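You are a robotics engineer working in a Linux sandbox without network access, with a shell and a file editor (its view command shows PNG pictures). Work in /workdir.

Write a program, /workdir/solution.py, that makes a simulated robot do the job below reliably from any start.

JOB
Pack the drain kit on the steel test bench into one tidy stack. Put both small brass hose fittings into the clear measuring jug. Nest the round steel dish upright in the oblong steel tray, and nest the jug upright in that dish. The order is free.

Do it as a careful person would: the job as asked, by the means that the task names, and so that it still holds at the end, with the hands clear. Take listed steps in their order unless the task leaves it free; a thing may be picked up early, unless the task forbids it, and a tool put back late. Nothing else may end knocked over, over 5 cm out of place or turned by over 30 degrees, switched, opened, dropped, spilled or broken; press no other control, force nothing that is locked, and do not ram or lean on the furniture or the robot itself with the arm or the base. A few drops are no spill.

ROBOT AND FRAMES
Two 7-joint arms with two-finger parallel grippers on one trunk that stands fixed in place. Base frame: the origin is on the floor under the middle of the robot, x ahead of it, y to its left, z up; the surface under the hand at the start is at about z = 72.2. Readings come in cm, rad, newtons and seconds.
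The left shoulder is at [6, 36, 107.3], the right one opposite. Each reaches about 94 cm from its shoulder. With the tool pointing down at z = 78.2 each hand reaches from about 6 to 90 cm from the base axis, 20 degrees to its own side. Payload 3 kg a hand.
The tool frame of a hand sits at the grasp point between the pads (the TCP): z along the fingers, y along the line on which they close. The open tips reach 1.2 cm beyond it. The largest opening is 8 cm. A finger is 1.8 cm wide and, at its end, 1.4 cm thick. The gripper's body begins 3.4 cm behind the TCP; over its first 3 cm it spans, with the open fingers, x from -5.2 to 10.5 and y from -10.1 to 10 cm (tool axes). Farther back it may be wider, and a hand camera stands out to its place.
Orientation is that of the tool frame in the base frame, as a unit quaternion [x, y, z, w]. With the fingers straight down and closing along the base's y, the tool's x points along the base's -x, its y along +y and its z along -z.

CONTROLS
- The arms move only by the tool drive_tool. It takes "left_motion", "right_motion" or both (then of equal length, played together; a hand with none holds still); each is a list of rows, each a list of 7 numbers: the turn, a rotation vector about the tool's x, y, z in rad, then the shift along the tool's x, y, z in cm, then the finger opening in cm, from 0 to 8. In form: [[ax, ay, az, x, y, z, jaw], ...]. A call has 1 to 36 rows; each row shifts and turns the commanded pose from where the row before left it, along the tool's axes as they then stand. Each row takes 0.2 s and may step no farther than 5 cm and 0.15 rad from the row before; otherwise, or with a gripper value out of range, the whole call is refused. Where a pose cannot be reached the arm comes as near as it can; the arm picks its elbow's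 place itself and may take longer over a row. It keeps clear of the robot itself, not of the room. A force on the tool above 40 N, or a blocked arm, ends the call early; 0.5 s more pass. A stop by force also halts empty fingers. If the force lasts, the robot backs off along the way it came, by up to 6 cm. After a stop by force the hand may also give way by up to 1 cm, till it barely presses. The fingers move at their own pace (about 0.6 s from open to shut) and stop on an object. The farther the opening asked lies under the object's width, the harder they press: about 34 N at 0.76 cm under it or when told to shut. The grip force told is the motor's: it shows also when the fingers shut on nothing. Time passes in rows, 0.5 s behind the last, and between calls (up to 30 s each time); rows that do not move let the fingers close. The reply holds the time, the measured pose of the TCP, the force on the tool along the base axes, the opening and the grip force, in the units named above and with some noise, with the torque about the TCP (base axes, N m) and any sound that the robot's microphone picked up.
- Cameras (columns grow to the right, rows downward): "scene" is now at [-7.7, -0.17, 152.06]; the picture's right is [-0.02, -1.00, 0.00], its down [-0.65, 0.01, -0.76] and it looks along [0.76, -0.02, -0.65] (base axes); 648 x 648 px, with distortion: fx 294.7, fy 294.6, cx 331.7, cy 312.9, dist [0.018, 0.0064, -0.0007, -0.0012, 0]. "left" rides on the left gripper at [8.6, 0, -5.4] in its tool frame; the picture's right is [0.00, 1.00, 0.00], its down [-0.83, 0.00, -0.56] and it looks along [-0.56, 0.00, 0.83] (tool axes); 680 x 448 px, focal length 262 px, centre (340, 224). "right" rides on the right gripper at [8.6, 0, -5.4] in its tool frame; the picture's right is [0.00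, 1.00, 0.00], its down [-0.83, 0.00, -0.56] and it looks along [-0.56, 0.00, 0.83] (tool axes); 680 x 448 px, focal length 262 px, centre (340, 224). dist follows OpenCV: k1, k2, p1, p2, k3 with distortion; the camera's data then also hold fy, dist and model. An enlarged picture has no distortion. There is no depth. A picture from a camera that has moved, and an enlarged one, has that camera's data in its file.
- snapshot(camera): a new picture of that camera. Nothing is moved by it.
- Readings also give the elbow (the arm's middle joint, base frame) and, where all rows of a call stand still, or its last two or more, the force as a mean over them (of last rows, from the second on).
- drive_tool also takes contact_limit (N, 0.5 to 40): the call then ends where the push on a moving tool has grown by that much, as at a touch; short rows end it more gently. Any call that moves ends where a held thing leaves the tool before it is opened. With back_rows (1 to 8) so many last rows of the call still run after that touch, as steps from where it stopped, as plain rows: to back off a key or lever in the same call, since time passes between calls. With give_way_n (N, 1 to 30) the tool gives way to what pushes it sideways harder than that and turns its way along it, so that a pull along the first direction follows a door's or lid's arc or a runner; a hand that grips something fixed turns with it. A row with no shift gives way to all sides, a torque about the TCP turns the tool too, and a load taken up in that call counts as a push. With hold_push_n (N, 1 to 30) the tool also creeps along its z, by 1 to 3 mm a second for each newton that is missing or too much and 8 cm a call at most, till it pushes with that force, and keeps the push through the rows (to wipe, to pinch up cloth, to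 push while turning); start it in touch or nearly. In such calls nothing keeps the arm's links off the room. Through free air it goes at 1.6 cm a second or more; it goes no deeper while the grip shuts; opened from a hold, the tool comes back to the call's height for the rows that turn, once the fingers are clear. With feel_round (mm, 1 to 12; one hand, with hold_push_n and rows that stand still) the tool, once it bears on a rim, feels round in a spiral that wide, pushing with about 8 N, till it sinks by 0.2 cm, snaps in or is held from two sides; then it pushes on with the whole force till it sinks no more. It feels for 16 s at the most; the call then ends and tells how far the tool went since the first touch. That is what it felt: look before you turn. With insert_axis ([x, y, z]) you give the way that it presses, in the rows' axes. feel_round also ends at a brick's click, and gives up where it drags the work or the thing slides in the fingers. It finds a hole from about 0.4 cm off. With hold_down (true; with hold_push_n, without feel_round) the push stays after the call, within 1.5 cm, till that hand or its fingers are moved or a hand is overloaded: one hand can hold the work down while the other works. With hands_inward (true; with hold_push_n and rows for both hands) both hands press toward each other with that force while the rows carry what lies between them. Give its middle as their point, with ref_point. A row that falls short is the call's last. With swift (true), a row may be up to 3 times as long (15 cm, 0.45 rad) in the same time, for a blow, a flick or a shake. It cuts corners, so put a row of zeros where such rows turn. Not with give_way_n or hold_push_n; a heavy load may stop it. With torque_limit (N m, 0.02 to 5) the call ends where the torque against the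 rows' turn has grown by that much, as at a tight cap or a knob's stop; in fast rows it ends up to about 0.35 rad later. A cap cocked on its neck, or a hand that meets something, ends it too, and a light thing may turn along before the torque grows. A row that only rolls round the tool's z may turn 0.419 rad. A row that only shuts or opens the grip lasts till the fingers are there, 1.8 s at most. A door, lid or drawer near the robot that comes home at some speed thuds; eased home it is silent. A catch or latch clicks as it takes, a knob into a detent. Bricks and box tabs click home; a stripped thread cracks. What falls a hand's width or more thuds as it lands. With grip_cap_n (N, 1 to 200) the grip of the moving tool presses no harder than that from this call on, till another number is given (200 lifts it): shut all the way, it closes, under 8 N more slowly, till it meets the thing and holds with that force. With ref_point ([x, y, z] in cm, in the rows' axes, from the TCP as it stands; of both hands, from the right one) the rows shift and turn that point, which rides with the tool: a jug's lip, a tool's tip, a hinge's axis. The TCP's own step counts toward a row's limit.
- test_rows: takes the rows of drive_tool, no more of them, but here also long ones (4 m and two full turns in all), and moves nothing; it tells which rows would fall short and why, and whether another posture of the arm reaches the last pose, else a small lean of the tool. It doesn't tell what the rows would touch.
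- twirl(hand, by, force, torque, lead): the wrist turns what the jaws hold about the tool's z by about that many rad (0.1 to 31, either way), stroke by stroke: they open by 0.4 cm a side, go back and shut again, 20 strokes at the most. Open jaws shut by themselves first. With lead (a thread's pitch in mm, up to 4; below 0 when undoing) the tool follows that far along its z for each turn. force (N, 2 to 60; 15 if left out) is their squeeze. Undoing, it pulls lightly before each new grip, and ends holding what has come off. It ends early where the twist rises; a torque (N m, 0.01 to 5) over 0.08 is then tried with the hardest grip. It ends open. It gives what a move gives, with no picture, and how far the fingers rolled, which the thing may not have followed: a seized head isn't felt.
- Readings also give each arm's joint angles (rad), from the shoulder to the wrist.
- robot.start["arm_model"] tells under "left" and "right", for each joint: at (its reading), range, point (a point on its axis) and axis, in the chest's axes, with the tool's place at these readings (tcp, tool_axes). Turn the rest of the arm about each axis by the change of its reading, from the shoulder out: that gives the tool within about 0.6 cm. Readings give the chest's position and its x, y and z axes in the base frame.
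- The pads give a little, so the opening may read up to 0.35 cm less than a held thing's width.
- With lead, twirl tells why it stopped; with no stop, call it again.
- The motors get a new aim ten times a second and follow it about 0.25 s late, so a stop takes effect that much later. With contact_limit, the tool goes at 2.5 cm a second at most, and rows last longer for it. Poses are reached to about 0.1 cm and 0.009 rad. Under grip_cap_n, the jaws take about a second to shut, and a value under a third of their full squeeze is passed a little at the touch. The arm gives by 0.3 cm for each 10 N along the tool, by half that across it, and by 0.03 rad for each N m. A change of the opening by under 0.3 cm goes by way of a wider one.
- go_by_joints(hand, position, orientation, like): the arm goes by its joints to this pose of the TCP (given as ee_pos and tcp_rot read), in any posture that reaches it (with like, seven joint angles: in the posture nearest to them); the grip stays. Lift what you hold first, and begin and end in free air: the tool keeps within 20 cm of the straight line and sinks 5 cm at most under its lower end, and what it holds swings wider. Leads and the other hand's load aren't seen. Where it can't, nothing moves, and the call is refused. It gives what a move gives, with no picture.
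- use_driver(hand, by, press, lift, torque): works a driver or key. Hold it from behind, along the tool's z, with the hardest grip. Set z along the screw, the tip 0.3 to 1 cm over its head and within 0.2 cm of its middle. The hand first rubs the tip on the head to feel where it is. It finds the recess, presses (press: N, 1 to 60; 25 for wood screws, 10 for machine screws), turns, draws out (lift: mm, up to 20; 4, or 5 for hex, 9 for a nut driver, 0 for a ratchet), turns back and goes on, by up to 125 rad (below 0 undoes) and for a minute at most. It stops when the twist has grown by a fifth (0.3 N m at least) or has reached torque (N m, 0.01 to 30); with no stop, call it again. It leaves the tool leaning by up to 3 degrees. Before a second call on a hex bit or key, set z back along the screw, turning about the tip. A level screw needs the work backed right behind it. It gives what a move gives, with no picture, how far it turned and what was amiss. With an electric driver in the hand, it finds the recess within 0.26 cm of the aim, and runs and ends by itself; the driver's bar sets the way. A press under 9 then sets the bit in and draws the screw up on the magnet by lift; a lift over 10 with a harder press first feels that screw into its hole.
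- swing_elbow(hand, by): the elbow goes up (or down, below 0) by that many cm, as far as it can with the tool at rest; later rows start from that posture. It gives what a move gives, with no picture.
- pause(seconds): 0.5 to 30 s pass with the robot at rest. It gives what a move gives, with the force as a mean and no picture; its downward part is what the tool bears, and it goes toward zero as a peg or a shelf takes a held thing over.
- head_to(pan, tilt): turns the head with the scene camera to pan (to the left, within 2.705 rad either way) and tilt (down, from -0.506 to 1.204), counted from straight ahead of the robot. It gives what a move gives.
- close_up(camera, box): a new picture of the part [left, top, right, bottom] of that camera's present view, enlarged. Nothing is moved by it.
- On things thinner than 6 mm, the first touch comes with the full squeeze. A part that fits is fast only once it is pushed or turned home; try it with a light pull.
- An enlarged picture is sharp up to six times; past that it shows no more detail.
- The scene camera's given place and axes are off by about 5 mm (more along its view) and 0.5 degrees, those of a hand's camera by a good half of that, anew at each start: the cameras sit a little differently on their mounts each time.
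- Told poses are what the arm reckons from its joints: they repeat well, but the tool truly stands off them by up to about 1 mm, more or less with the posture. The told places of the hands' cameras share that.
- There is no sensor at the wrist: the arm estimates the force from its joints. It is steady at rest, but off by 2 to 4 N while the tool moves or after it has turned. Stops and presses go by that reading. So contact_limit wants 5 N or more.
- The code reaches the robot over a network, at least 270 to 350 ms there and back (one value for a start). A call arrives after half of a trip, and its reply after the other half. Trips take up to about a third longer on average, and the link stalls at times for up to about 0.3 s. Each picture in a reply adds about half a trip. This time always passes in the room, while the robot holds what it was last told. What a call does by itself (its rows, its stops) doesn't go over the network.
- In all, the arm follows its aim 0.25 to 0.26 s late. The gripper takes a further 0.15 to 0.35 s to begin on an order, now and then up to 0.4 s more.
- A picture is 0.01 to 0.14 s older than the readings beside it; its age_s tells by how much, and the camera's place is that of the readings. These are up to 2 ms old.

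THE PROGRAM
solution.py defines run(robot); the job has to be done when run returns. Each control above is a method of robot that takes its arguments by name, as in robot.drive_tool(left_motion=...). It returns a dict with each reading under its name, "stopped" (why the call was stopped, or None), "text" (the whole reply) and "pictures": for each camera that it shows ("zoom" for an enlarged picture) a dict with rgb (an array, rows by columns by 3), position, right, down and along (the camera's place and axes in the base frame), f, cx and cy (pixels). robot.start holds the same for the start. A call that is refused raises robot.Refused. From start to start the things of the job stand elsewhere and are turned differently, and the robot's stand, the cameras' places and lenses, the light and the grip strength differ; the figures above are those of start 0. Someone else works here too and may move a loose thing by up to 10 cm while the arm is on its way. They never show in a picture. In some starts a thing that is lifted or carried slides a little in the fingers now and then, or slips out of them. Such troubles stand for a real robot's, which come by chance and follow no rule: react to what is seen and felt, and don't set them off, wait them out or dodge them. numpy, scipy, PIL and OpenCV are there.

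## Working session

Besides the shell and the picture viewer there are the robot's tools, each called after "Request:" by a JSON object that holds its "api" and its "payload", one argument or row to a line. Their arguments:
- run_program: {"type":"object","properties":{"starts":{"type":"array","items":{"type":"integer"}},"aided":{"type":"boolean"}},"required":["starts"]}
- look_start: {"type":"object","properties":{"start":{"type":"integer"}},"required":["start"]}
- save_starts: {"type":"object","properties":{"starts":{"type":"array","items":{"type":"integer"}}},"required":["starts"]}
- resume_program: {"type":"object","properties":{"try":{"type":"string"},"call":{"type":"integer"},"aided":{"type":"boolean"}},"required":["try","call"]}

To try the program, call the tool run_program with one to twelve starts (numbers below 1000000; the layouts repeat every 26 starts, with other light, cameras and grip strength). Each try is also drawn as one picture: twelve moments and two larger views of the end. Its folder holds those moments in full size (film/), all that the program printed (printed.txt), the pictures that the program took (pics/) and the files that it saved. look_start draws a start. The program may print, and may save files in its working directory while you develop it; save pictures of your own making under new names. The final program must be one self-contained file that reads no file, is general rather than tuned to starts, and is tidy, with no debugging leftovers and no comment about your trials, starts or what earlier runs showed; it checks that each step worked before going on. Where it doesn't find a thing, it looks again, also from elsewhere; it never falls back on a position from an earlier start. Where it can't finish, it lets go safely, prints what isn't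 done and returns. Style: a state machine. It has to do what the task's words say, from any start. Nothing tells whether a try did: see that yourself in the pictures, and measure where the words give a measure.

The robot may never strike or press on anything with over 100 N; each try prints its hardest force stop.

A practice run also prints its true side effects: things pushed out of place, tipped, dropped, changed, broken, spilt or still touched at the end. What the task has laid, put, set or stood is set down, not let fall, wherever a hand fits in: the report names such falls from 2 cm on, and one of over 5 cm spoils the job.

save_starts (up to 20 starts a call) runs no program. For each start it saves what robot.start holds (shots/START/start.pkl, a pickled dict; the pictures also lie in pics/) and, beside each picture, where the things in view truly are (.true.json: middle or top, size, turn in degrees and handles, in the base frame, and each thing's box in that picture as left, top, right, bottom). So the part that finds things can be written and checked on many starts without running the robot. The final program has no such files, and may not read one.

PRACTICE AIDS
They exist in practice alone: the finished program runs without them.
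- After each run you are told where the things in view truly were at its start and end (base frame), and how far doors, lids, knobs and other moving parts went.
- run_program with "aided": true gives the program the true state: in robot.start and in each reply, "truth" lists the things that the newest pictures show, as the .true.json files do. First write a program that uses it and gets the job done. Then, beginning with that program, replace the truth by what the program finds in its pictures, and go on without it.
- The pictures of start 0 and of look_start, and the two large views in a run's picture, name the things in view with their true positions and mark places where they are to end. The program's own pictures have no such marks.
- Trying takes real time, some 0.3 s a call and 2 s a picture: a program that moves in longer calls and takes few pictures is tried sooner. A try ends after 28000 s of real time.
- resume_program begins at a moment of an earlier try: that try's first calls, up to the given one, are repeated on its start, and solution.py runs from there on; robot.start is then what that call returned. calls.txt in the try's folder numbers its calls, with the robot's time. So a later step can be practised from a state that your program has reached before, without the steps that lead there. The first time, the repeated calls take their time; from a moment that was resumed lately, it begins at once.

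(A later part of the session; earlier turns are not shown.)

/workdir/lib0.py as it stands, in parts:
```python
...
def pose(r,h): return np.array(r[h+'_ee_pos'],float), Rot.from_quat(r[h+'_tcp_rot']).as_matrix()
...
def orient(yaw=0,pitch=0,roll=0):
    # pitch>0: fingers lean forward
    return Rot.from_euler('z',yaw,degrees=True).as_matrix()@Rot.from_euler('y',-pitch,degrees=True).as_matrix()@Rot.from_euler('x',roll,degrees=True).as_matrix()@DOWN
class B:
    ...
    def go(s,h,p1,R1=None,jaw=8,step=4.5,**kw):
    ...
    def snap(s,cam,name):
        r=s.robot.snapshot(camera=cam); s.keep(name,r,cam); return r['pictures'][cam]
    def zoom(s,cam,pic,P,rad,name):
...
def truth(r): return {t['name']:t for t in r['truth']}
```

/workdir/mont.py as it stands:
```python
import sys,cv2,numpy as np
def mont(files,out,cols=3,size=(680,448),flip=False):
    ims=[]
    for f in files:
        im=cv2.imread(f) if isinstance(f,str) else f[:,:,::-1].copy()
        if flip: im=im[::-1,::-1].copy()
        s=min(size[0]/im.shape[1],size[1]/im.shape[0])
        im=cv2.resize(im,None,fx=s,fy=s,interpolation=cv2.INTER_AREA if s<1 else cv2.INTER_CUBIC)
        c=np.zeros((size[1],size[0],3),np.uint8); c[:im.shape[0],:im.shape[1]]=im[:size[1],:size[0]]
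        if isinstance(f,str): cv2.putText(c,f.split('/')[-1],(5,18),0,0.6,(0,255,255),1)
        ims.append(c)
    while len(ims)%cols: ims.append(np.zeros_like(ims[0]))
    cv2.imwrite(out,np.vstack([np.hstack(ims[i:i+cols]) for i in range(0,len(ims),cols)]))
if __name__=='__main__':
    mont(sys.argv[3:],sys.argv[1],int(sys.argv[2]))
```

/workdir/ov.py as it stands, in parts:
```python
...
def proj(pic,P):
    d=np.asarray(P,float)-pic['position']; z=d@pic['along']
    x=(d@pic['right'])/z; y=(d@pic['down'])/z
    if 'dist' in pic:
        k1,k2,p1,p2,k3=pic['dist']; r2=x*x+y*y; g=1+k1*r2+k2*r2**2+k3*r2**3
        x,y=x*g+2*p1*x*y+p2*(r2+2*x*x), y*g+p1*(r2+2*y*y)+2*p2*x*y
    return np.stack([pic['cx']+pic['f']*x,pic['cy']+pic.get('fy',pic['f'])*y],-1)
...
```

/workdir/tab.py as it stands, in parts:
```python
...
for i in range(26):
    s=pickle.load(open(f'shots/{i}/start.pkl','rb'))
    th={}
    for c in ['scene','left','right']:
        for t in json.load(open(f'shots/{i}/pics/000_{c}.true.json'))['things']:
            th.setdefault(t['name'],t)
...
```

View /workdir/v/a.png

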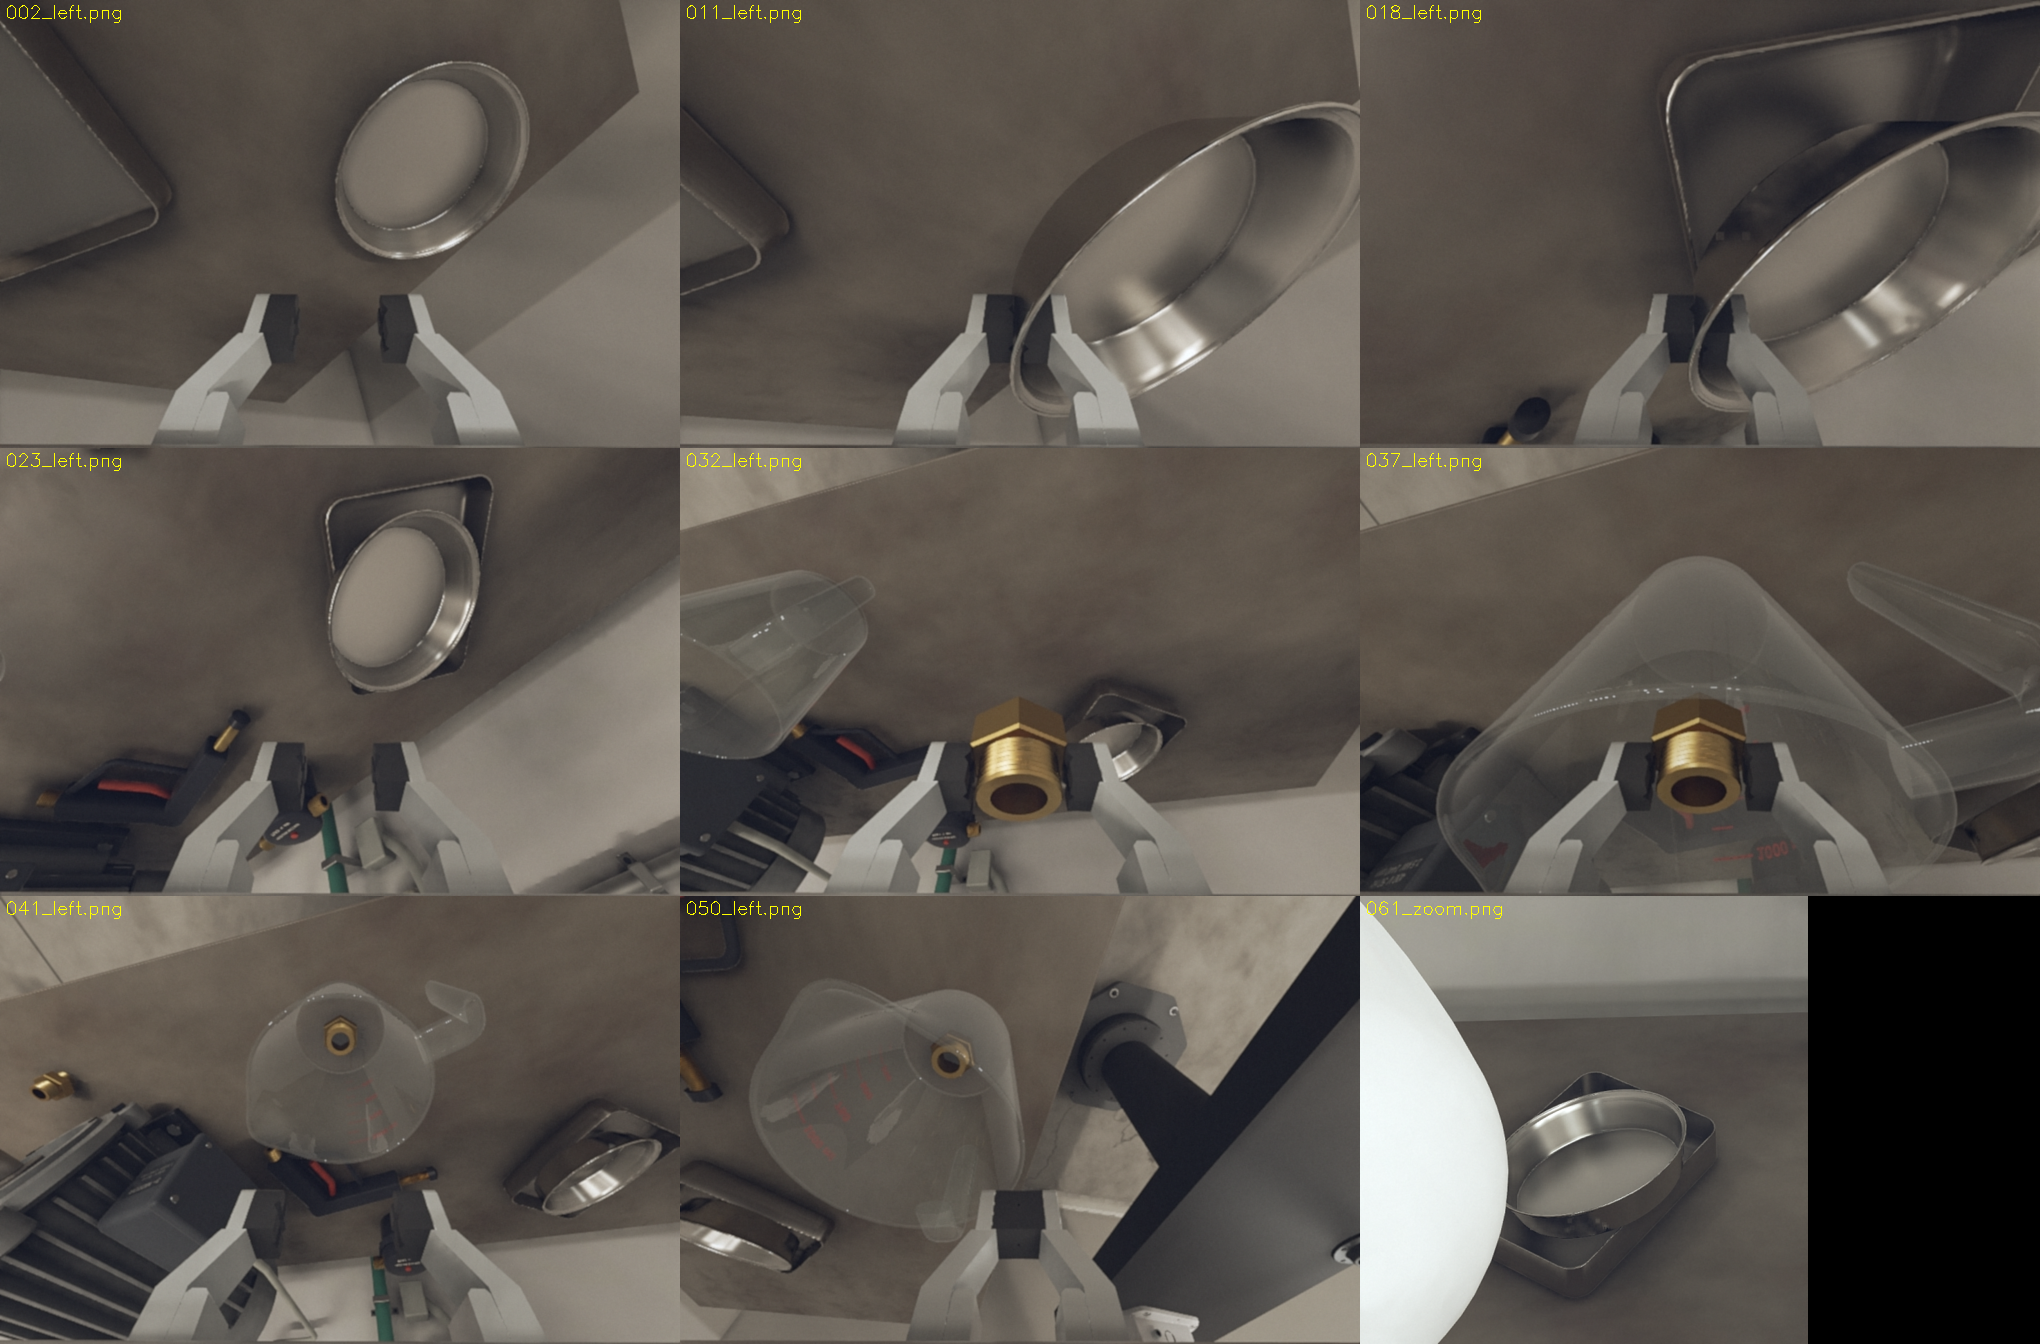

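```bash
cd /workdir; cat > exp2.py <<'E'
def show(b,names):
    r=b.robot.snapshot(camera='scene'); T=truth(r)
    for n in names:
        if n in T: print('   ',n,{k:v for k,v in T[n].items() if k in('centre','yaw','tilt','foot_top_z','top')})
    return T
def Rz(d): return Rot.from_euler('z',d,degrees=True).as_matrix()
def run(robot):
    b=B(robot)
    T=truth(robot.start)
    D='steel parts dish'; TR='drip tray'
    dish=np.array(T[D]['centre']); tray=np.array(T[TR]['top'])
    az,turn,sg=MODE
    u=Rz(az)@[1,0,0]
    R=orient(az+90*sg,0,ROLL*sg)
    print('z axis',R[:,2],'u',u)
    g=np.array([*dish[:2],GZ])+GR*u
    b.go('left',g-R[:,2]*12,R,jaw=3)
    b.go('left',g,R,jaw=3,step=1.5,contact_limit=8)
    b.go('left',g,R,jaw=0)
    show(b,[D])
    b.go('left',g+[0,0,8],R,jaw=0,step=1.5)
    T=show(b,[D]); b.snap('left','b')
    b.r=robot.pause(seconds=5); T=show(b,[D])
    t=np.cross(u,[0,0,1])
    for k in range(2):
        tilt=T[D]['tilt']
        if tilt<1: break
        R=Rot.from_rotvec(-t*np.radians(tilt)).as_matrix()@R
        b.go('left',g+[0,0,8],R,jaw=0)
        T=show(b,[D])
        if T[D]['tilt']>tilt:
            R=Rot.from_rotvec(2*t*np.radians(tilt)).as_matrix()@R; t=-t
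            b.go('left',g+[0,0,8],R,jaw=0)
            T=show(b,[D])
    p,R=pose(b.r,'left')
    off=p-np.array(T[D]['centre'])
    R2=Rz(turn)@R
    g2=np.array([*tray[:2],74.3+4.5])+Rz(turn)@off
    b.go('left',g2+[0,0,3],R2,jaw=0,step=2.5)
    b.go('left',g2,R2,jaw=0,step=2.5)
    T=show(b,[D,TR]); b.snap('left','c')
    p,R=pose(b.r,'left')
    g2=p+[*(tray-T[D]['centre'])[:2],0]
    b.go('left',g2,R2,jaw=0)
    T=show(b,[D,TR])
    for dz in [1.2,1.6,2.0,2.3,2.6,2.9,3.2,3.5,3.8,4.1]:
        b.go('left',g2-[0,0,dz],R2,jaw=0)
        b.r=robot.pause(seconds=0.5); print('   F',b.r['left_contact_force'],b.r['left_torque'])
        T=show(b,[D,TR])
        if b.r['left_contact_force'][2]>8 or T[D]['tilt']>7: break
    b.snap('left','d')
    p,R=pose(b.r,'left')
    b.go('left',p,R,jaw=2.5)
    T=show(b,[D,TR])
    b.go('left',p-R[:,2]*14,R,jaw=2.5)
    T=show(b,[D,TR]); b.snap('left','e')
    b.go('left',[45,45,110],orient(),jaw=8)
    b.zoom('scene',robot.start['pictures']['scene'],tray+[0,0,4],13,'end')
E
cat lib0.py exp2.py > solution.py; echo "MODE=(229,-82,1);ROLL=13;GZ=75.2;GR=6.9" >> solution.py
```

```text
(no output)
```

Request:
{"api": "run_program", "payload": {
  "starts": [23],
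  "aided": true
}}

```text
start 23: the program ran to its end; ended at 67 s after 53 calls; force stops 0; side effects: none; picture: runs/005_start23/film.png
truly, at the start (base frame, cm): brass hose nipple middle [45.2, -49.4, 73.9], turned -143.0 degrees; jug top [46.4, -15.3, 72.6], turned 106.0 degrees; brass hose union middle [47.9, 7.1, 73.7], turned 108.0 degrees; steel parts dish middle [54.3, 38.2, 74.3], turned 49.0 degrees; drip tray top [71.4, 14.7, 72.6], turned -123.0 degrees; measuring jug middle [46.0, -13.9, 79.4], turned 106.0 degrees; parts dish top [54.3, 38.2, 73.6], turned 49.0 degrees; black spray gun middle [65.3, -17.3, 73.8], turned -80.0 degrees; motor shaft middle [47.8, -49.4, 83.5], turned to 0.0 degrees (shut 0.0, open 360.0); drive isolator middle [88.6, -1.1, 120.9], turned to 0.0 degrees (shut 0.0, open 90.0); black filter housing middle [82.0, -11.9, 76.6], turned -90.0 degrees; steel drip tray middle [71.4, 14.7, 73.9], turned -123.0 degrees
truly, at the end (base frame, cm): brass hose nipple middle [45.2, -49.4, 73.9], turned -143.0 degrees; jug top [46.4, -15.3, 72.6], turned 106.0 degrees; brass hose union middle [47.9, 7.1, 73.7], turned 108.0 degrees; steel parts dish middle [47.0, 42.6, 74.3], turned 60.0 degrees; drip tray top [71.4, 14.7, 72.6], turned -123.0 degrees; measuring jug middle [46.0, -13.9, 79.4], turned 106.0 degrees; parts dish top [47.0, 42.6, 73.6], turned 60.0 degrees; black spray gun middle [65.3, -17.3, 73.8], turned -80.0 degrees; motor shaft middle [47.8, -49.4, 83.5], turned to 0.0 degrees (shut 0.0, open 360.0); drive isolator middle [88.6, -1.1, 120.9], turned to 0.0 degrees (shut 0.0, open 90.0); black filter housing middle [82.0, -11.9, 76.6], turned -90.0 degrees
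truly, parts that move: motor shaft turns from 0 (shut) to 360 (open) degrees: 0 at the start, 0 to 0 on the way, 0 at the end; drive isolator turns from 0 (shut) to 90 (open) degrees: 0 at the start, 0 to 0 on the way, 0 at the end
}
go left [ 86.7 -17.4  84.6] err [-8.05  9.06  2.94] 0.005 None F [1.3, -2.3, 1.0] gap 0.0 16.7 pics [] t 43.1
   F [1.1, -2.4, 0.7] [0.35, 0.36, -0.21]
    steel parts dish {'centre': [47.0, 42.6, 74.3], 'yaw': 60.0, 'tilt': 0, 'foot_top_z': [72.2, 76.4]}
    drip tray {'top': [71.4, 14.7, 72.6], 'yaw': -123.0}
go left [ 86.7 -17.4  84.3] err [-8.05  9.07  3.22] 0.008 None F [-1.3, -2.8, 1.2] gap 0.0 16.0 pics [] t 46.4
   F [-0.8, -2.7, 1.4] [0.49, 0.12, -0.23]
    steel parts dish {'centre': [47.0, 42.6, 74.3], 'yaw': 60.0, 'tilt': 0, 'foot_top_z': [72.2, 76.4]}
    drip tray {'top': [71.4, 14.7, 72.6], 'yaw': -123.0}
go left [ 86.7 -17.4  84. ] err [-8.04  9.08  3.49] 0.006 None F [-0.6, -2.3, 1.4] gap 0.0 15.8 pics [] t 49.3
   F [-0.9, -2.4, 1.4] [0.48, 0.11, -0.16]
    steel parts dish {'centre': [47.0, 42.6, 74.3], 'yaw': 60.0, 'tilt': 0, 'foot_top_z': [72.2, 76.4]}
    drip tray {'top': [71.4, 14.7, 72.6], 'yaw': -123.0}
go left [ 86.7 -17.4  83.7] err [-8.06  9.07  3.7 ] 0.008 None F [-1.4, -2.5, 3.0] gap 0.0 16.2 pics [] t 52.1
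   F [-1.5, -2.5, 3.7] [0.49, 0.17, -0.24]
    steel parts dish {'centre': [47.0, 42.6, 74.3], 'yaw': 60.0, 'tilt': 0, 'foot_top_z': [72.2, 76.4]}
    drip tray {'top': [71.4, 14.7, 72.6], 'yaw': -123.0}
go left [ 86.7 -17.4  83.4] err [-8.06  9.07  3.99] 0.008 None F [-1.4, -2.6, 3.8] gap 0.0 15.8 pics [] t 55.0
   F [-1.8, -2.6, 3.5] [0.55, 0.13, -0.18]
    steel parts dish {'centre': [47.0, 42.6, 74.3], 'yaw': 60.0, 'tilt': 0, 'foot_top_z': [72.2, 76.4]}
    drip tray {'top': [71.4, 14.7, 72.6], 'yaw': -123.0}
go left [78.6 -8.3 87.4] err [0. 0. 0.] 0.0 None F [-1.9, -2.7, 3.5] gap 2.51 0.0 pics [] t 58.8
    steel parts dish {'centre': [47.0, 42.6, 74.3], 'yaw': 60.0, 'tilt': 0, 'foot_top_z': [72.2, 76.4]}
    drip tray {'top': [71.4, 14.7, 72.6], 'yaw': -123.0}
go left [ 76.   -6.6 101.1] err [ 0.08  0.05 -0.17] 0.002 None F [-0.8, -3.2, 1.5] gap 2.51 0.1 pics [] t 60.9
    steel parts dish {'centre': [47.0, 42.6, 74.3], 'yaw': 60.0, 'tilt': 0, 'foot_top_z': [72.2, 76.4]}
    drip tray {'top': [71.4, 14.7, 72.6], 'yaw': -123.0}
go left [ 45.  45. 110.] err [-0.03  0.14 -0.07] 0.013 None F [1.5, -2.8, -0.8] gap 7.96 0.1 pics [] t 66.2
zoom end [259, 302, 319, 362] {'position': array([ -7.6 ,  -0.39, 152.27]), 'right': array([-0.0434, -0.9991,  0.    ]), 'down': array([-0.6364,  0.0277, -0.7709]), 'along': array([ 0.7701, -0.0335, -0.637 ]), 'f': 2695.5, 'cx': 784.2, 'cy': 117.6, 'age_s': 0.129, 'rgb': (648, 648, 3)}
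```

```bash
cd /workdir; cut -c1-230 $(ls -d runs/* | tail -1)/printed.txt | sed "s/steel parts //; s/pics \[\]//"
```

```text
z axis [ 0.14758117  0.16977272 -0.97437006] u [-0.65605903 -0.75470958  0.        ]
go left [48.  31.  86.9] err [ 0.05  0.   -0.02] 0.004 None F [0.6, 1.6, 1.7] gap 3.01 0.1  t 2.1
go left [49.8 33.  75.2] err [-0.38 -0.42  2.76] 0.004 stopped in row 7 (left hand): the force on the tool changed by as much as was asked; the commanded pose now lies on the row's line, as far along as the tool got F [0.9, -3.1, 
go left [49.8 33.  75.2] err [-0.04  0.02  0.1 ] 0.006 None F [-1.0, -2.7, 3.1] gap 0.0 16.0  t 8.7
    dish {'centre': [47.3, 40.6, 76.6], 'yaw': 55.0, 'tilt': 36, 'foot_top_z': [68.8, 84.5]}
go left [49.8 33.  83.2] err [-0.03 -0.04 -0.25] 0.007 None F [1.1, -1.5, -0.5] gap 0.0 16.4  t 11.2
    dish {'centre': [47.0, 42.6, 74.3], 'yaw': 60.0, 'tilt': 0, 'foot_top_z': [72.2, 76.4]}
    dish {'centre': [47.0, 42.6, 74.3], 'yaw': 60.0, 'tilt': 0, 'foot_top_z': [72.2, 76.4]}
go left [62.3 10.6 90.5] err [ 0.02  0.04 -0.11] 0.007 None F [-0.5, -2.1, 0.7] gap 0.0 16.0  t 21.7
go left [62.3 10.6 87.5] err [ 0.05 -0.08  0.03] 0.006 None F [-1.9, -1.5, 2.5] gap 0.0 16.1  t 23.0
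    dish {'centre': [47.0, 42.6, 74.3], 'yaw': 60.0, 'tilt': 0, 'foot_top_z': [72.2, 76.4]}
    drip tray {'top': [71.4, 14.7, 72.6], 'yaw': -123.0}
go left [ 86.7 -17.4  87.5] err [-8.02  9.21  0.04] 0.003 None F [-0.6, -2.9, 0.7] gap 0.0 16.2  t 26.7
    dish {'centre': [47.0, 42.6, 74.3], 'yaw': 60.0, 'tilt': 0, 'foot_top_z': [72.2, 76.4]}
    drip tray {'top': [71.4, 14.7, 72.6], 'yaw': -123.0}
go left [ 86.7 -17.4  86.3] err [-8.01  9.17  1.25] 0.005 None F [-0.4, -1.9, 1.0] gap 0.0 16.2  t 28.6
   F [-0.5, -2.1, 1.2] [0.44, 0.25, -0.29]
    dish {'centre': [47.0, 42.6, 74.3], 'yaw': 60.0, 'tilt': 0, 'foot_top_z': [72.2, 76.4]}
    drip tray {'top': [71.4, 14.7, 72.6], 'yaw': -123.0}
go left [ 86.7 -17.4  85.9] err [-8.04  9.07  1.65] 0.005 None F [0.9, -2.2, 0.7] gap 0.0 16.7  t 31.7
   F [1.1, -1.8, 0.9] [0.21, 0.2, -0.27]
    dish {'centre': [47.0, 42.6, 74.3], 'yaw': 60.0, 'tilt': 0, 'foot_top_z': [72.2, 76.4]}
    drip tray {'top': [71.4, 14.7, 72.6], 'yaw': -123.0}
go left [ 86.7 -17.4  85.5] err [-8.05  9.06  2.04] 0.005 None F [1.2, -1.7, 0.5] gap 0.0 15.7  t 34.6
   F [0.8, -2.0, 1.1] [0.25, 0.24, -0.24]
    dish {'centre': [47.0, 42.6, 74.3], 'yaw': 60.0, 'tilt': 0, 'foot_top_z': [72.2, 76.4]}
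    drip tray {'top': [71.4, 14.7, 72.6], 'yaw': -123.0}
go left [ 86.7 -17.4  85.2] err [-8.05  9.06  2.34] 0.005 None F [1.5, -2.6, 0.7] gap 0.0 16.4  t 37.4
   F [0.9, -2.2, 0.9] [0.34, 0.23, -0.24]
    dish {'centre': [47.0, 42.6, 74.3], 'yaw': 60.0, 'tilt': 0, 'foot_top_z': [72.2, 76.4]}
    drip tray {'top': [71.4, 14.7, 72.6], 'yaw': -123.0}
go left [ 86.7 -17.4  84.9] err [-8.05  9.06  2.64] 0.005 None F [1.2, -2.4, 1.2] gap 0.0 15.4  t 40.3
   F [1.3, -2.5, 1.0] [0.33, 0.31, -0.22]
    dish {'centre': [47.0, 42.6, 74.3], 'yaw': 60.0, 'tilt': 0, 'foot_top_z': [72.2, 76.4]}
    drip tray {'top': [71.4, 14.7, 72.6], 'yaw': -123.0}
go left [ 86.7 -17.4  84.6] err [-8.05  9.06  2.94] 0.005 None F [1.3, -2.3, 1.0] gap 0.0 16.7  t 43.1
   F [1.1, -2.4, 0.7] [0.35, 0.36, -0.21]
    dish {'centre': [47.0, 42.6, 74.3], 'yaw': 60.0, 'tilt': 0, 'foot_top_z': [72.2, 76.4]}
    drip tray {'top': [71.4, 14.7, 72.6], 'yaw': -123.0}
go left [ 86.7 -17.4  84.3] err [-8.05  9.07  3.22] 0.008 None F [-1.3, -2.8, 1.2] gap 0.0 16.0  t 46.4
   F [-0.8, -2.7, 1.4] [0.49, 0.12, -0.23]
    dish {'centre': [47.0, 42.6, 74.3], 'yaw': 60.0, 'tilt': 0, 'foot_top_z': [72.2, 76.4]}
    drip tray {'top': [71.4, 14.7, 72.6], 'yaw': -123.0}
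go left [ 86.7 -17.4  84. ] err [-8.04  9.08  3.49] 0.006 None F [-0.6, -2.3, 1.4] gap 0.0 15.8  t 49.3
   F [-0.9, -2.4, 1.4] [0.48, 0.11, -0.16]
    dish {'centre': [47.0, 42.6, 74.3], 'yaw': 60.0, 'tilt': 0, 'foot_top_z': [72.2, 76.4]}
    drip tray {'top': [71.4, 14.7, 72.6], 'yaw': -123.0}
go left [ 86.7 -17.4  83.7] err [-8.06  9.07  3.7 ] 0.008 None F [-1.4, -2.5, 3.0] gap 0.0 16.2  t 52.1
   F [-1.5, -2.5, 3.7] [0.49, 0.17, -0.24]
    dish {'centre': [47.0, 42.6, 74.3], 'yaw': 60.0, 'tilt': 0, 'foot_top_z': [72.2, 76.4]}
    drip tray {'top': [71.4, 14.7, 72.6], 'yaw': -123.0}
go left [ 86.7 -17.4  83.4] err [-8.06  9.07  3.99] 0.008 None F [-1.4, -2.6, 3.8] gap 0.0 15.8  t 55.0
   F [-1.8, -2.6, 3.5] [0.55, 0.13, -0.18]
    dish {'centre': [47.0, 42.6, 74.3], 'yaw': 60.0, 'tilt': 0, 'foot_top_z': [72.2, 76.4]}
    drip tray {'top': [71.4, 14.7, 72.6], 'yaw': -123.0}
go left [78.6 -8.3 87.4] err [0. 0. 0.] 0.0 None F [-1.9, -2.7, 3.5] gap 2.51 0.0  t 58.8
    dish {'centre': [47.0, 42.6, 74.3], 'yaw': 60.0, 'tilt': 0, 'foot_top_z': [72.2, 76.4]}
    drip tray {'top': [71.4, 14.7, 72.6], 'yaw': -123.0}
go left [ 76.   -6.6 101.1] err [ 0.08  0.05 -0.17] 0.002 None F [-0.8, -3.2, 1.5] gap 2.51 0.1  t 60.9
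    dish {'centre': [47.0, 42.6, 74.3], 'yaw': 60.0, 'tilt': 0, 'foot_top_z': [72.2, 76.4]}
    drip tray {'top': [71.4, 14.7, 72.6], 'yaw': -123.0}
go left [ 45.  45. 110.] err [-0.03  0.14 -0.07] 0.013 None F [1.5, -2.8, -0.8] gap 7.96 0.1  t 66.2
zoom end [259, 302, 319, 362] {'position': array([ -7.6 ,  -0.39, 152.27]), 'right': array([-0.0434, -0.9991,  0.    ]), 'down': array([-0.6364,  0.0277, -0.7709]), 'along': array([ 0.7701, -0.0335, -0.637 ]), 'f': 2695.5, 'cx': 7
```

```bash
cd /workdir; head -4 runs/005_start23/printed.txt; ls runs/005_start23/film; python3 mont.py v/a.png 3 runs/005_start23/film/0[0-2]*
```

```text
z axis [ 0.14758117  0.16977272 -0.97437006] u [-0.65605903 -0.75470958  0.        ]
go left [48.  31.  86.9] err [ 0.05  0.   -0.02] 0.004 None F [0.6, 1.6, 1.7] gap 3.01 0.1 pics [] t 2.1
go left [49.8 33.  75.2] err [-0.38 -0.42  2.76] 0.004 stopped in row 7 (left hand): the force on the tool changed by as much as was asked; the commanded pose now lies on the row's line, as far along as the tool got F [0.9, -3.1, 1.5] gap 3.01 0.0 pics [] t 7.1
go left [49.8 33.  75.2] err [-0.04  0.02  0.1 ] 0.006 None F [-1.0, -2.7, 3.1] gap 0.0 16.0 pics [] t 8.7
00_0s.png
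01_9s.png
02_18s.png
03_23s.png
04_30s.png
05_36s.png
06_39s.png
07_45s.png
08_51s.png
09_57s.png
10_61s.png
11_67s.png
```

View /workdir/v/a.png

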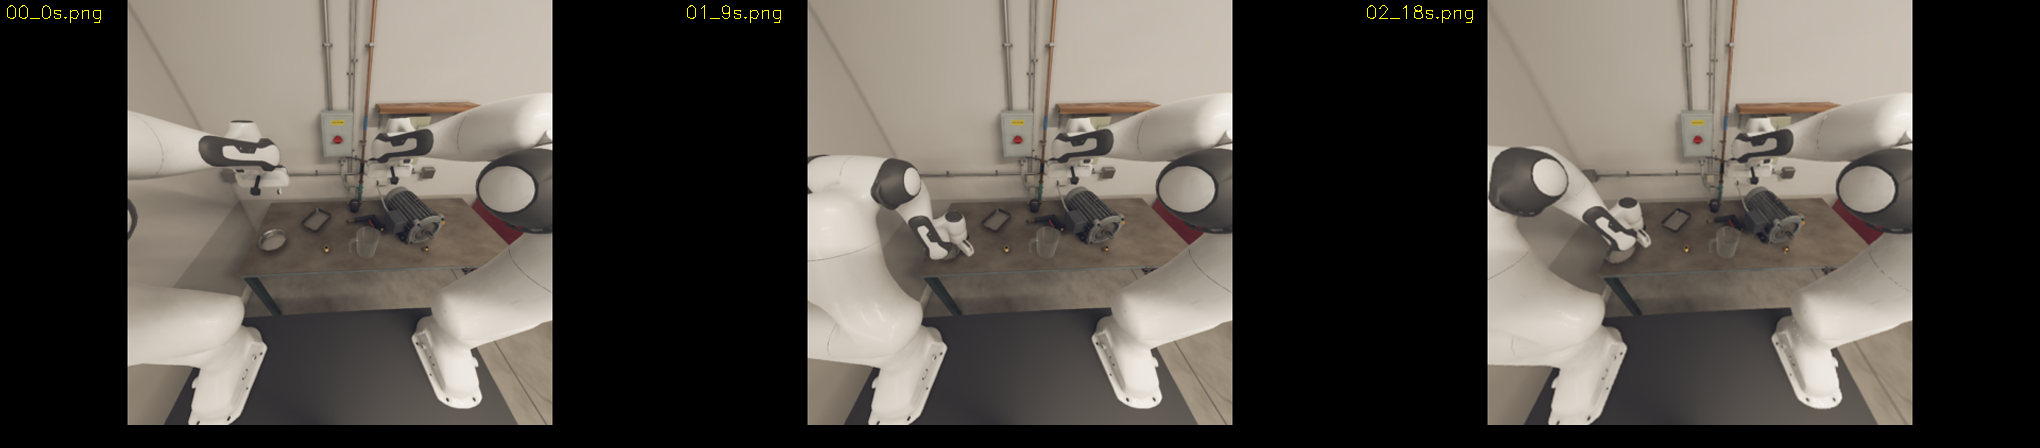

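```bash
cd /workdir; sed -i 's/b.go(.left.,g,R,jaw=3,step=1.5,contact_limit=8)/b.go("left",g,R,jaw=3,step=1.5,contact_limit=15); assert not b.r["stopped"]/' exp2.py
cat lib0.py exp2.py > solution.py; echo "MODE=(229,-82,1);ROLL=13;GZ=75.2;GR=6.9" >> solution.py
```

```text
(no output)
```

Request:
{"api": "run_program", "payload": {
  "starts": [23],
  "aided": true
}}

```text
start 23: the program ran to its end; ended at 53 s after 41 calls; force stops 0; side effects: none; picture: runs/006_start23/film.png
truly, at the start (base frame, cm): brass hose nipple middle [45.2, -49.4, 73.9], turned -143.0 degrees; jug top [46.4, -15.3, 72.6], turned 106.0 degrees; brass hose union middle [47.9, 7.1, 73.7], turned 108.0 degrees; steel parts dish middle [54.3, 38.2, 74.3], turned 49.0 degrees; drip tray top [71.4, 14.7, 72.6], turned -123.0 degrees; measuring jug middle [46.0, -13.9, 79.4], turned 106.0 degrees; parts dish top [54.3, 38.2, 73.6], turned 49.0 degrees; black spray gun middle [65.3, -17.3, 73.8], turned -80.0 degrees; motor shaft middle [47.8, -49.4, 83.5], turned to 0.0 degrees (shut 0.0, open 360.0); drive isolator middle [88.6, -1.1, 120.9], turned to 0.0 degrees (shut 0.0, open 90.0); black filter housing middle [82.0, -11.9, 76.6], turned -90.0 degrees; steel drip tray middle [71.4, 14.7, 73.9], turned -123.0 degrees
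truly, at the end (base frame, cm): brass hose nipple middle [45.2, -49.4, 73.9], turned -143.0 degrees; jug top [46.4, -15.3, 72.6], turned 106.0 degrees; brass hose union middle [47.9, 7.1, 73.7], turned 108.0 degrees; steel parts dish middle [71.3, 15.0, 76.6], turned -29.0 degrees; drip tray top [71.0, 15.1, 72.6], turned -123.0 degrees; measuring jug middle [46.0, -13.9, 79.4], turned 106.0 degrees; parts dish top [71.3, 15.0, 75.9], turned -29.0 degrees; black spray gun middle [65.3, -17.3, 73.8], turned -80.0 degrees; motor shaft middle [47.8, -49.4, 83.5], turned to 0.0 degrees (shut 0.0, open 360.0); drive isolator middle [88.6, -1.1, 120.9], turned to 0.0 degrees (shut 0.0, open 90.0); black filter housing middle [82.0, -11.9, 76.6], turned -90.0 degrees
truly, parts that move: motor shaft turns from 0 (shut) to 360 (open) degrees: 0 at the start, 0 to 0 on the way, 0 at the end; drive isolator turns from 0 (shut) to 90 (open) degrees: 0 at the start, 0 to 0 on the way, 0 at the end
tray {'top': [71.4, 14.7, 72.6], 'yaw': -123.0}
go left [65.7 18.5 79.6] err [ 0.02 -0.02  0.02] 0.009 None F [0.1, -3.0, -1.0] gap 0.46 21.2 pics [] t 30.3
    steel parts dish {'centre': [71.4, 14.8, 78.7], 'yaw': -32.0, 'tilt': 1, 'foot_top_z': [76.5, 80.9]}
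    drip tray {'top': [71.4, 14.7, 72.6], 'yaw': -123.0}
go left [65.7 18.5 78.4] err [ 0.05 -0.01  0.03] 0.004 None F [-0.2, -3.2, -1.9] gap 0.46 20.6 pics [] t 31.9
   F [-0.5, -3.2, -2.4] [0.5, 0.3, -0.19]
    steel parts dish {'centre': [71.7, 14.8, 77.0], 'yaw': -29.0, 'tilt': 2, 'foot_top_z': [74.6, 79.3]}
    drip tray {'top': [71.4, 14.7, 72.6], 'yaw': -123.0}
go left [65.7 18.5 78.1] err [-0.05 -0.03  0.16] 0.009 None F [-1.0, -3.8, 2.5] gap 0.44 21.0 pics [] t 34.7
   F [-1.9, -4.3, 3.5] [0.66, -0.01, -0.2]
    steel parts dish {'centre': [71.6, 14.7, 76.7], 'yaw': -30.0, 'tilt': 1, 'foot_top_z': [74.4, 79.0]}
    drip tray {'top': [71.4, 14.7, 72.6], 'yaw': -123.0}
go left [65.7 18.5 77.6] err [-0.06 -0.03  0.21] 0.008 None F [-3.1, -5.9, 7.8] gap 0.46 21.1 pics [] t 37.6
   F [-3.0, -5.0, 7.9] [0.6, -0.19, -0.21]
    steel parts dish {'centre': [71.7, 14.7, 76.6], 'yaw': -29.0, 'tilt': 2, 'foot_top_z': [74.2, 79.0]}
    drip tray {'top': [71.5, 14.8, 72.6], 'yaw': -123.0}
go left [65.7 18.5 77.4] err [0.05 0.03 0.06] 0.005 None F [-4.7, -4.7, 9.7] gap 0.6 21.4 pics [] t 40.5
   F [-3.9, -4.4, 8.9] [0.33, -0.31, -0.19]
    steel parts dish {'centre': [71.8, 14.7, 76.6], 'yaw': -30.0, 'tilt': 6, 'foot_top_z': [73.7, 79.5]}
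    drip tray {'top': [71.6, 14.8, 72.6], 'yaw': -123.0}
go left [65.7 18.5 77.4] err [0.12 0.02 0.05] 0.005 None F [1.8, -1.5, 2.8] gap 2.44 0.1 pics [] t 44.7
    steel parts dish {'centre': [71.6, 14.9, 76.6], 'yaw': -29.0, 'tilt': 3, 'foot_top_z': [74.1, 79.2]}
    drip tray {'top': [71.4, 15.0, 72.6], 'yaw': -123.0}
go left [61.7 21.2 90.6] err [ 0.06 -0.04 -0.34] 0.024 None F [1.3, -2.0, 0.5] gap 2.46 0.0 pics [] t 46.8
    steel parts dish {'centre': [71.3, 15.0, 76.6], 'yaw': -29.0, 'tilt': 3, 'foot_top_z': [74.1, 79.2]}
    drip tray {'top': [71.0, 15.1, 72.6], 'yaw': -123.0}
go left [ 45.  45. 110.] err [ 0.04  0.01 -0.05] 0.006 None F [1.9, -2.9, 1.2] gap 8.0 0.1 pics [] t 52.1
zoom end [259, 302, 319, 362] {'position': array([ -7.6 ,  -0.38, 152.27]), 'right': array([-0.0435, -0.9991,  0.    ]), 'down': array([-0.6364,  0.0277, -0.7709]), 'along': array([ 0.7702, -0.0335, -0.637 ]), 'f': 2695.5, 'cx': 784.2, 'cy': 117.6, 'age_s': 0.128, 'rgb': (648, 648, 3)}
```

```bash
cd /workdir; cut -c1-230 $(ls -d runs/* | tail -1)/printed.txt | sed "s/steel parts //; s/pics \[\]//"
```

```text
z axis [ 0.14758117  0.16977272 -0.97437006] u [-0.65605903 -0.75470958  0.        ]
go left [48.  31.  86.9] err [-0.01 -0.03  0.03] 0.006 None F [2.0, 0.6, 2.7] gap 3.01 0.1  t 2.0
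go left [49.8 33.  75.2] err [ 0.04  0.08 -0.03] 0.005 None F [1.0, -0.6, -0.2] gap 3.01 0.1  t 7.7
go left [49.8 33.  75.2] err [-0.   -0.01  0.1 ] 0.007 None F [-0.3, -0.6, -0.9] gap 0.62 21.3  t 9.2
    dish {'centre': [54.2, 38.1, 74.3], 'yaw': 50.0, 'tilt': 0, 'foot_top_z': [72.2, 76.5]}
go left [49.8 33.  83.2] err [-0.05  0.02 -0.21] 0.014 None F [-0.4, -3.1, -3.0] gap 0.46 21.4  t 11.8
    dish {'centre': [54.1, 38.1, 81.2], 'yaw': 50.0, 'tilt': 8, 'foot_top_z': [78.1, 84.2]}
    dish {'centre': [54.1, 38.0, 81.2], 'yaw': 50.0, 'tilt': 8, 'foot_top_z': [78.1, 84.2]}
go left [49.8 33.  83.2] err [0.06 0.05 0.03] 0.005 None F [0.4, -1.3, -2.9] gap 0.46 20.9  t 20.3
    dish {'centre': [54.4, 38.2, 82.5], 'yaw': 50.0, 'tilt': 1, 'foot_top_z': [80.2, 84.7]}
go left [49.8 33.  83.2] err [ 0.02 -0.02  0.04] 0.004 None F [0.4, -2.5, -4.5] gap 0.46 21.0  t 21.8
    dish {'centre': [54.3, 38.2, 82.6], 'yaw': 50.0, 'tilt': 2, 'foot_top_z': [80.2, 85.0]}
go left [49.8 33.  83.2] err [0.03 0.03 0.01] 0.005 None F [0.0, -2.3, -4.8] gap 0.46 21.0  t 23.4
    dish {'centre': [54.2, 38.3, 82.3], 'yaw': 50.0, 'tilt': 0, 'foot_top_z': [80.2, 84.4]}
go left [65.6 18.3 82.7] err [-0.09 -0.05 -0.13] 0.013 None F [-3.2, -2.4, -2.2] gap 0.46 20.6  t 27.1
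go left [65.6 18.3 79.7] err [ 0.    0.07 -0.06] 0.003 None F [0.2, -1.0, -2.3] gap 0.46 21.3  t 28.3
    dish {'centre': [71.3, 14.6, 78.7], 'yaw': -32.0, 'tilt': 1, 'foot_top_z': [76.5, 80.9]}
    drip tray {'top': [71.4, 14.7, 72.6], 'yaw': -123.0}
go left [65.7 18.5 79.6] err [ 0.02 -0.02  0.02] 0.009 None F [0.1, -3.0, -1.0] gap 0.46 21.2  t 30.3
    dish {'centre': [71.4, 14.8, 78.7], 'yaw': -32.0, 'tilt': 1, 'foot_top_z': [76.5, 80.9]}
    drip tray {'top': [71.4, 14.7, 72.6], 'yaw': -123.0}
go left [65.7 18.5 78.4] err [ 0.05 -0.01  0.03] 0.004 None F [-0.2, -3.2, -1.9] gap 0.46 20.6  t 31.9
   F [-0.5, -3.2, -2.4] [0.5, 0.3, -0.19]
    dish {'centre': [71.7, 14.8, 77.0], 'yaw': -29.0, 'tilt': 2, 'foot_top_z': [74.6, 79.3]}
    drip tray {'top': [71.4, 14.7, 72.6], 'yaw': -123.0}
go left [65.7 18.5 78.1] err [-0.05 -0.03  0.16] 0.009 None F [-1.0, -3.8, 2.5] gap 0.44 21.0  t 34.7
   F [-1.9, -4.3, 3.5] [0.66, -0.01, -0.2]
    dish {'centre': [71.6, 14.7, 76.7], 'yaw': -30.0, 'tilt': 1, 'foot_top_z': [74.4, 79.0]}
    drip tray {'top': [71.4, 14.7, 72.6], 'yaw': -123.0}
go left [65.7 18.5 77.6] err [-0.06 -0.03  0.21] 0.008 None F [-3.1, -5.9, 7.8] gap 0.46 21.1  t 37.6
   F [-3.0, -5.0, 7.9] [0.6, -0.19, -0.21]
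    dish {'centre': [71.7, 14.7, 76.6], 'yaw': -29.0, 'tilt': 2, 'foot_top_z': [74.2, 79.0]}
    drip tray {'top': [71.5, 14.8, 72.6], 'yaw': -123.0}
go left [65.7 18.5 77.4] err [0.05 0.03 0.06] 0.005 None F [-4.7, -4.7, 9.7] gap 0.6 21.4  t 40.5
   F [-3.9, -4.4, 8.9] [0.33, -0.31, -0.19]
    dish {'centre': [71.8, 14.7, 76.6], 'yaw': -30.0, 'tilt': 6, 'foot_top_z': [73.7, 79.5]}
    drip tray {'top': [71.6, 14.8, 72.6], 'yaw': -123.0}
go left [65.7 18.5 77.4] err [0.12 0.02 0.05] 0.005 None F [1.8, -1.5, 2.8] gap 2.44 0.1  t 44.7
    dish {'centre': [71.6, 14.9, 76.6], 'yaw': -29.0, 'tilt': 3, 'foot_top_z': [74.1, 79.2]}
    drip tray {'top': [71.4, 15.0, 72.6], 'yaw': -123.0}
go left [61.7 21.2 90.6] err [ 0.06 -0.04 -0.34] 0.024 None F [1.3, -2.0, 0.5] gap 2.46 0.0  t 46.8
    dish {'centre': [71.3, 15.0, 76.6], 'yaw': -29.0, 'tilt': 3, 'foot_top_z': [74.1, 79.2]}
    drip tray {'top': [71.0, 15.1, 72.6], 'yaw': -123.0}
go left [ 45.  45. 110.] err [ 0.04  0.01 -0.05] 0.006 None F [1.9, -2.9, 1.2] gap 8.0 0.1  t 52.1
zoom end [259, 302, 319, 362] {'position': array([ -7.6 ,  -0.38, 152.27]), 'right': array([-0.0435, -0.9991,  0.    ]), 'down': array([-0.6364,  0.0277, -0.7709]), 'along': array([ 0.7702, -0.0335, -0.637 ]), 'f': 2695.5, 'cx': 7
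```

```bash
cd /workdir; D=runs/006_start23; python3 mont.py v/a.png 3 $(ls $D/pics/*_left.png | tail -n +2) $D/pics/*zoom.png
```

```text
(no output)
```

View /workdir/v/a.png

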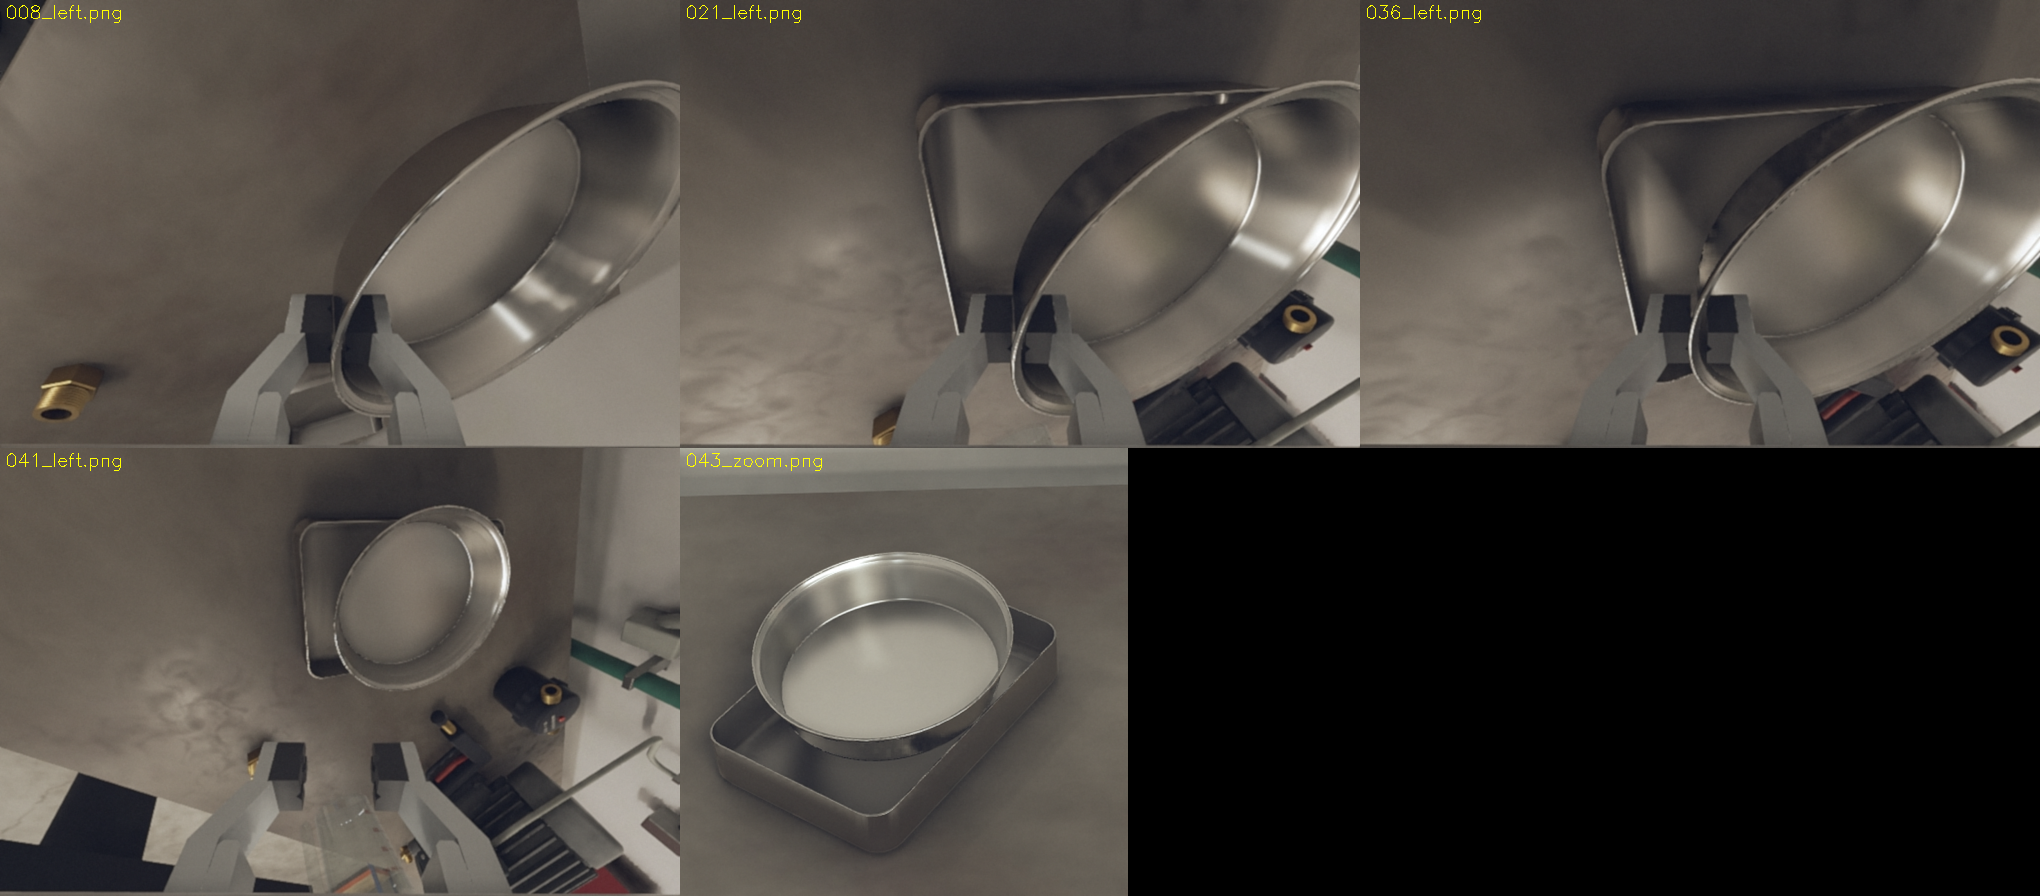

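```bash
cd /workdir; cat > room1.py <<'E'
from ov import *
import json
def load(i):
    s=pickle.load(open(f'shots/{i}/start.pkl','rb')); th={}
    for c in ['scene','left','right']:
        for t in json.load(open(f'shots/{i}/pics/000_{c}.true.json'))['things']: th.setdefault(t['name'],t)
    return s,th
def top(pic,z,x0,x1,y0,y1,res):
    xs=np.arange(x1,x0,-res); ys=np.arange(y1,y0,-res)
    P=np.stack(np.broadcast_arrays(xs[:,None],ys[None,:],z),-1)
    uv=proj(pic,P).astype(np.float32)
    return cv2.remap(pic['rgb'],uv[...,0],uv[...,1],cv2.INTER_CUBIC)
def grid(im,x1,y1,res,step=10):
    H,W=im.shape[:2]
    for k in range(0,H,int(step/res)):
        cv2.line(im,(0,k),(12,k),(255,255,0),1); cv2.putText(im,str(int(round(x1-k*res))),(14,k+4),0,0.4,(255,255,0),1)
    for k in range(0,W,int(step/res)):
        cv2.line(im,(k,0),(k,12),(255,255,0),1); cv2.putText(im,str(int(round(y1-k*res))),(k-8,24),0,0.4,(255,255,0),1)
    for a in range(0,H,int(step/res)):
        for b in range(0,W,int(step/res)): cv2.circle(im,(b,a),1,(0,255,255),-1)
    return im
if __name__=='__main__':
    ims=[]
    for i in [2,23]:
        s,th=load(i); S=np.array(th['motor shaft']['pivot'])
        for c in ['scene']:
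            im=top(s['pictures'][c],72.2,S[0]-30,S[0]+60,S[1]-80,S[1]+120,0.125)
            ims.append(grid(im,60,120,0.125))
    cv2.imwrite('v/a.png',np.vstack(ims)[:,:,::-1])
E
python3 room1.py
```

```text
(no output)
```

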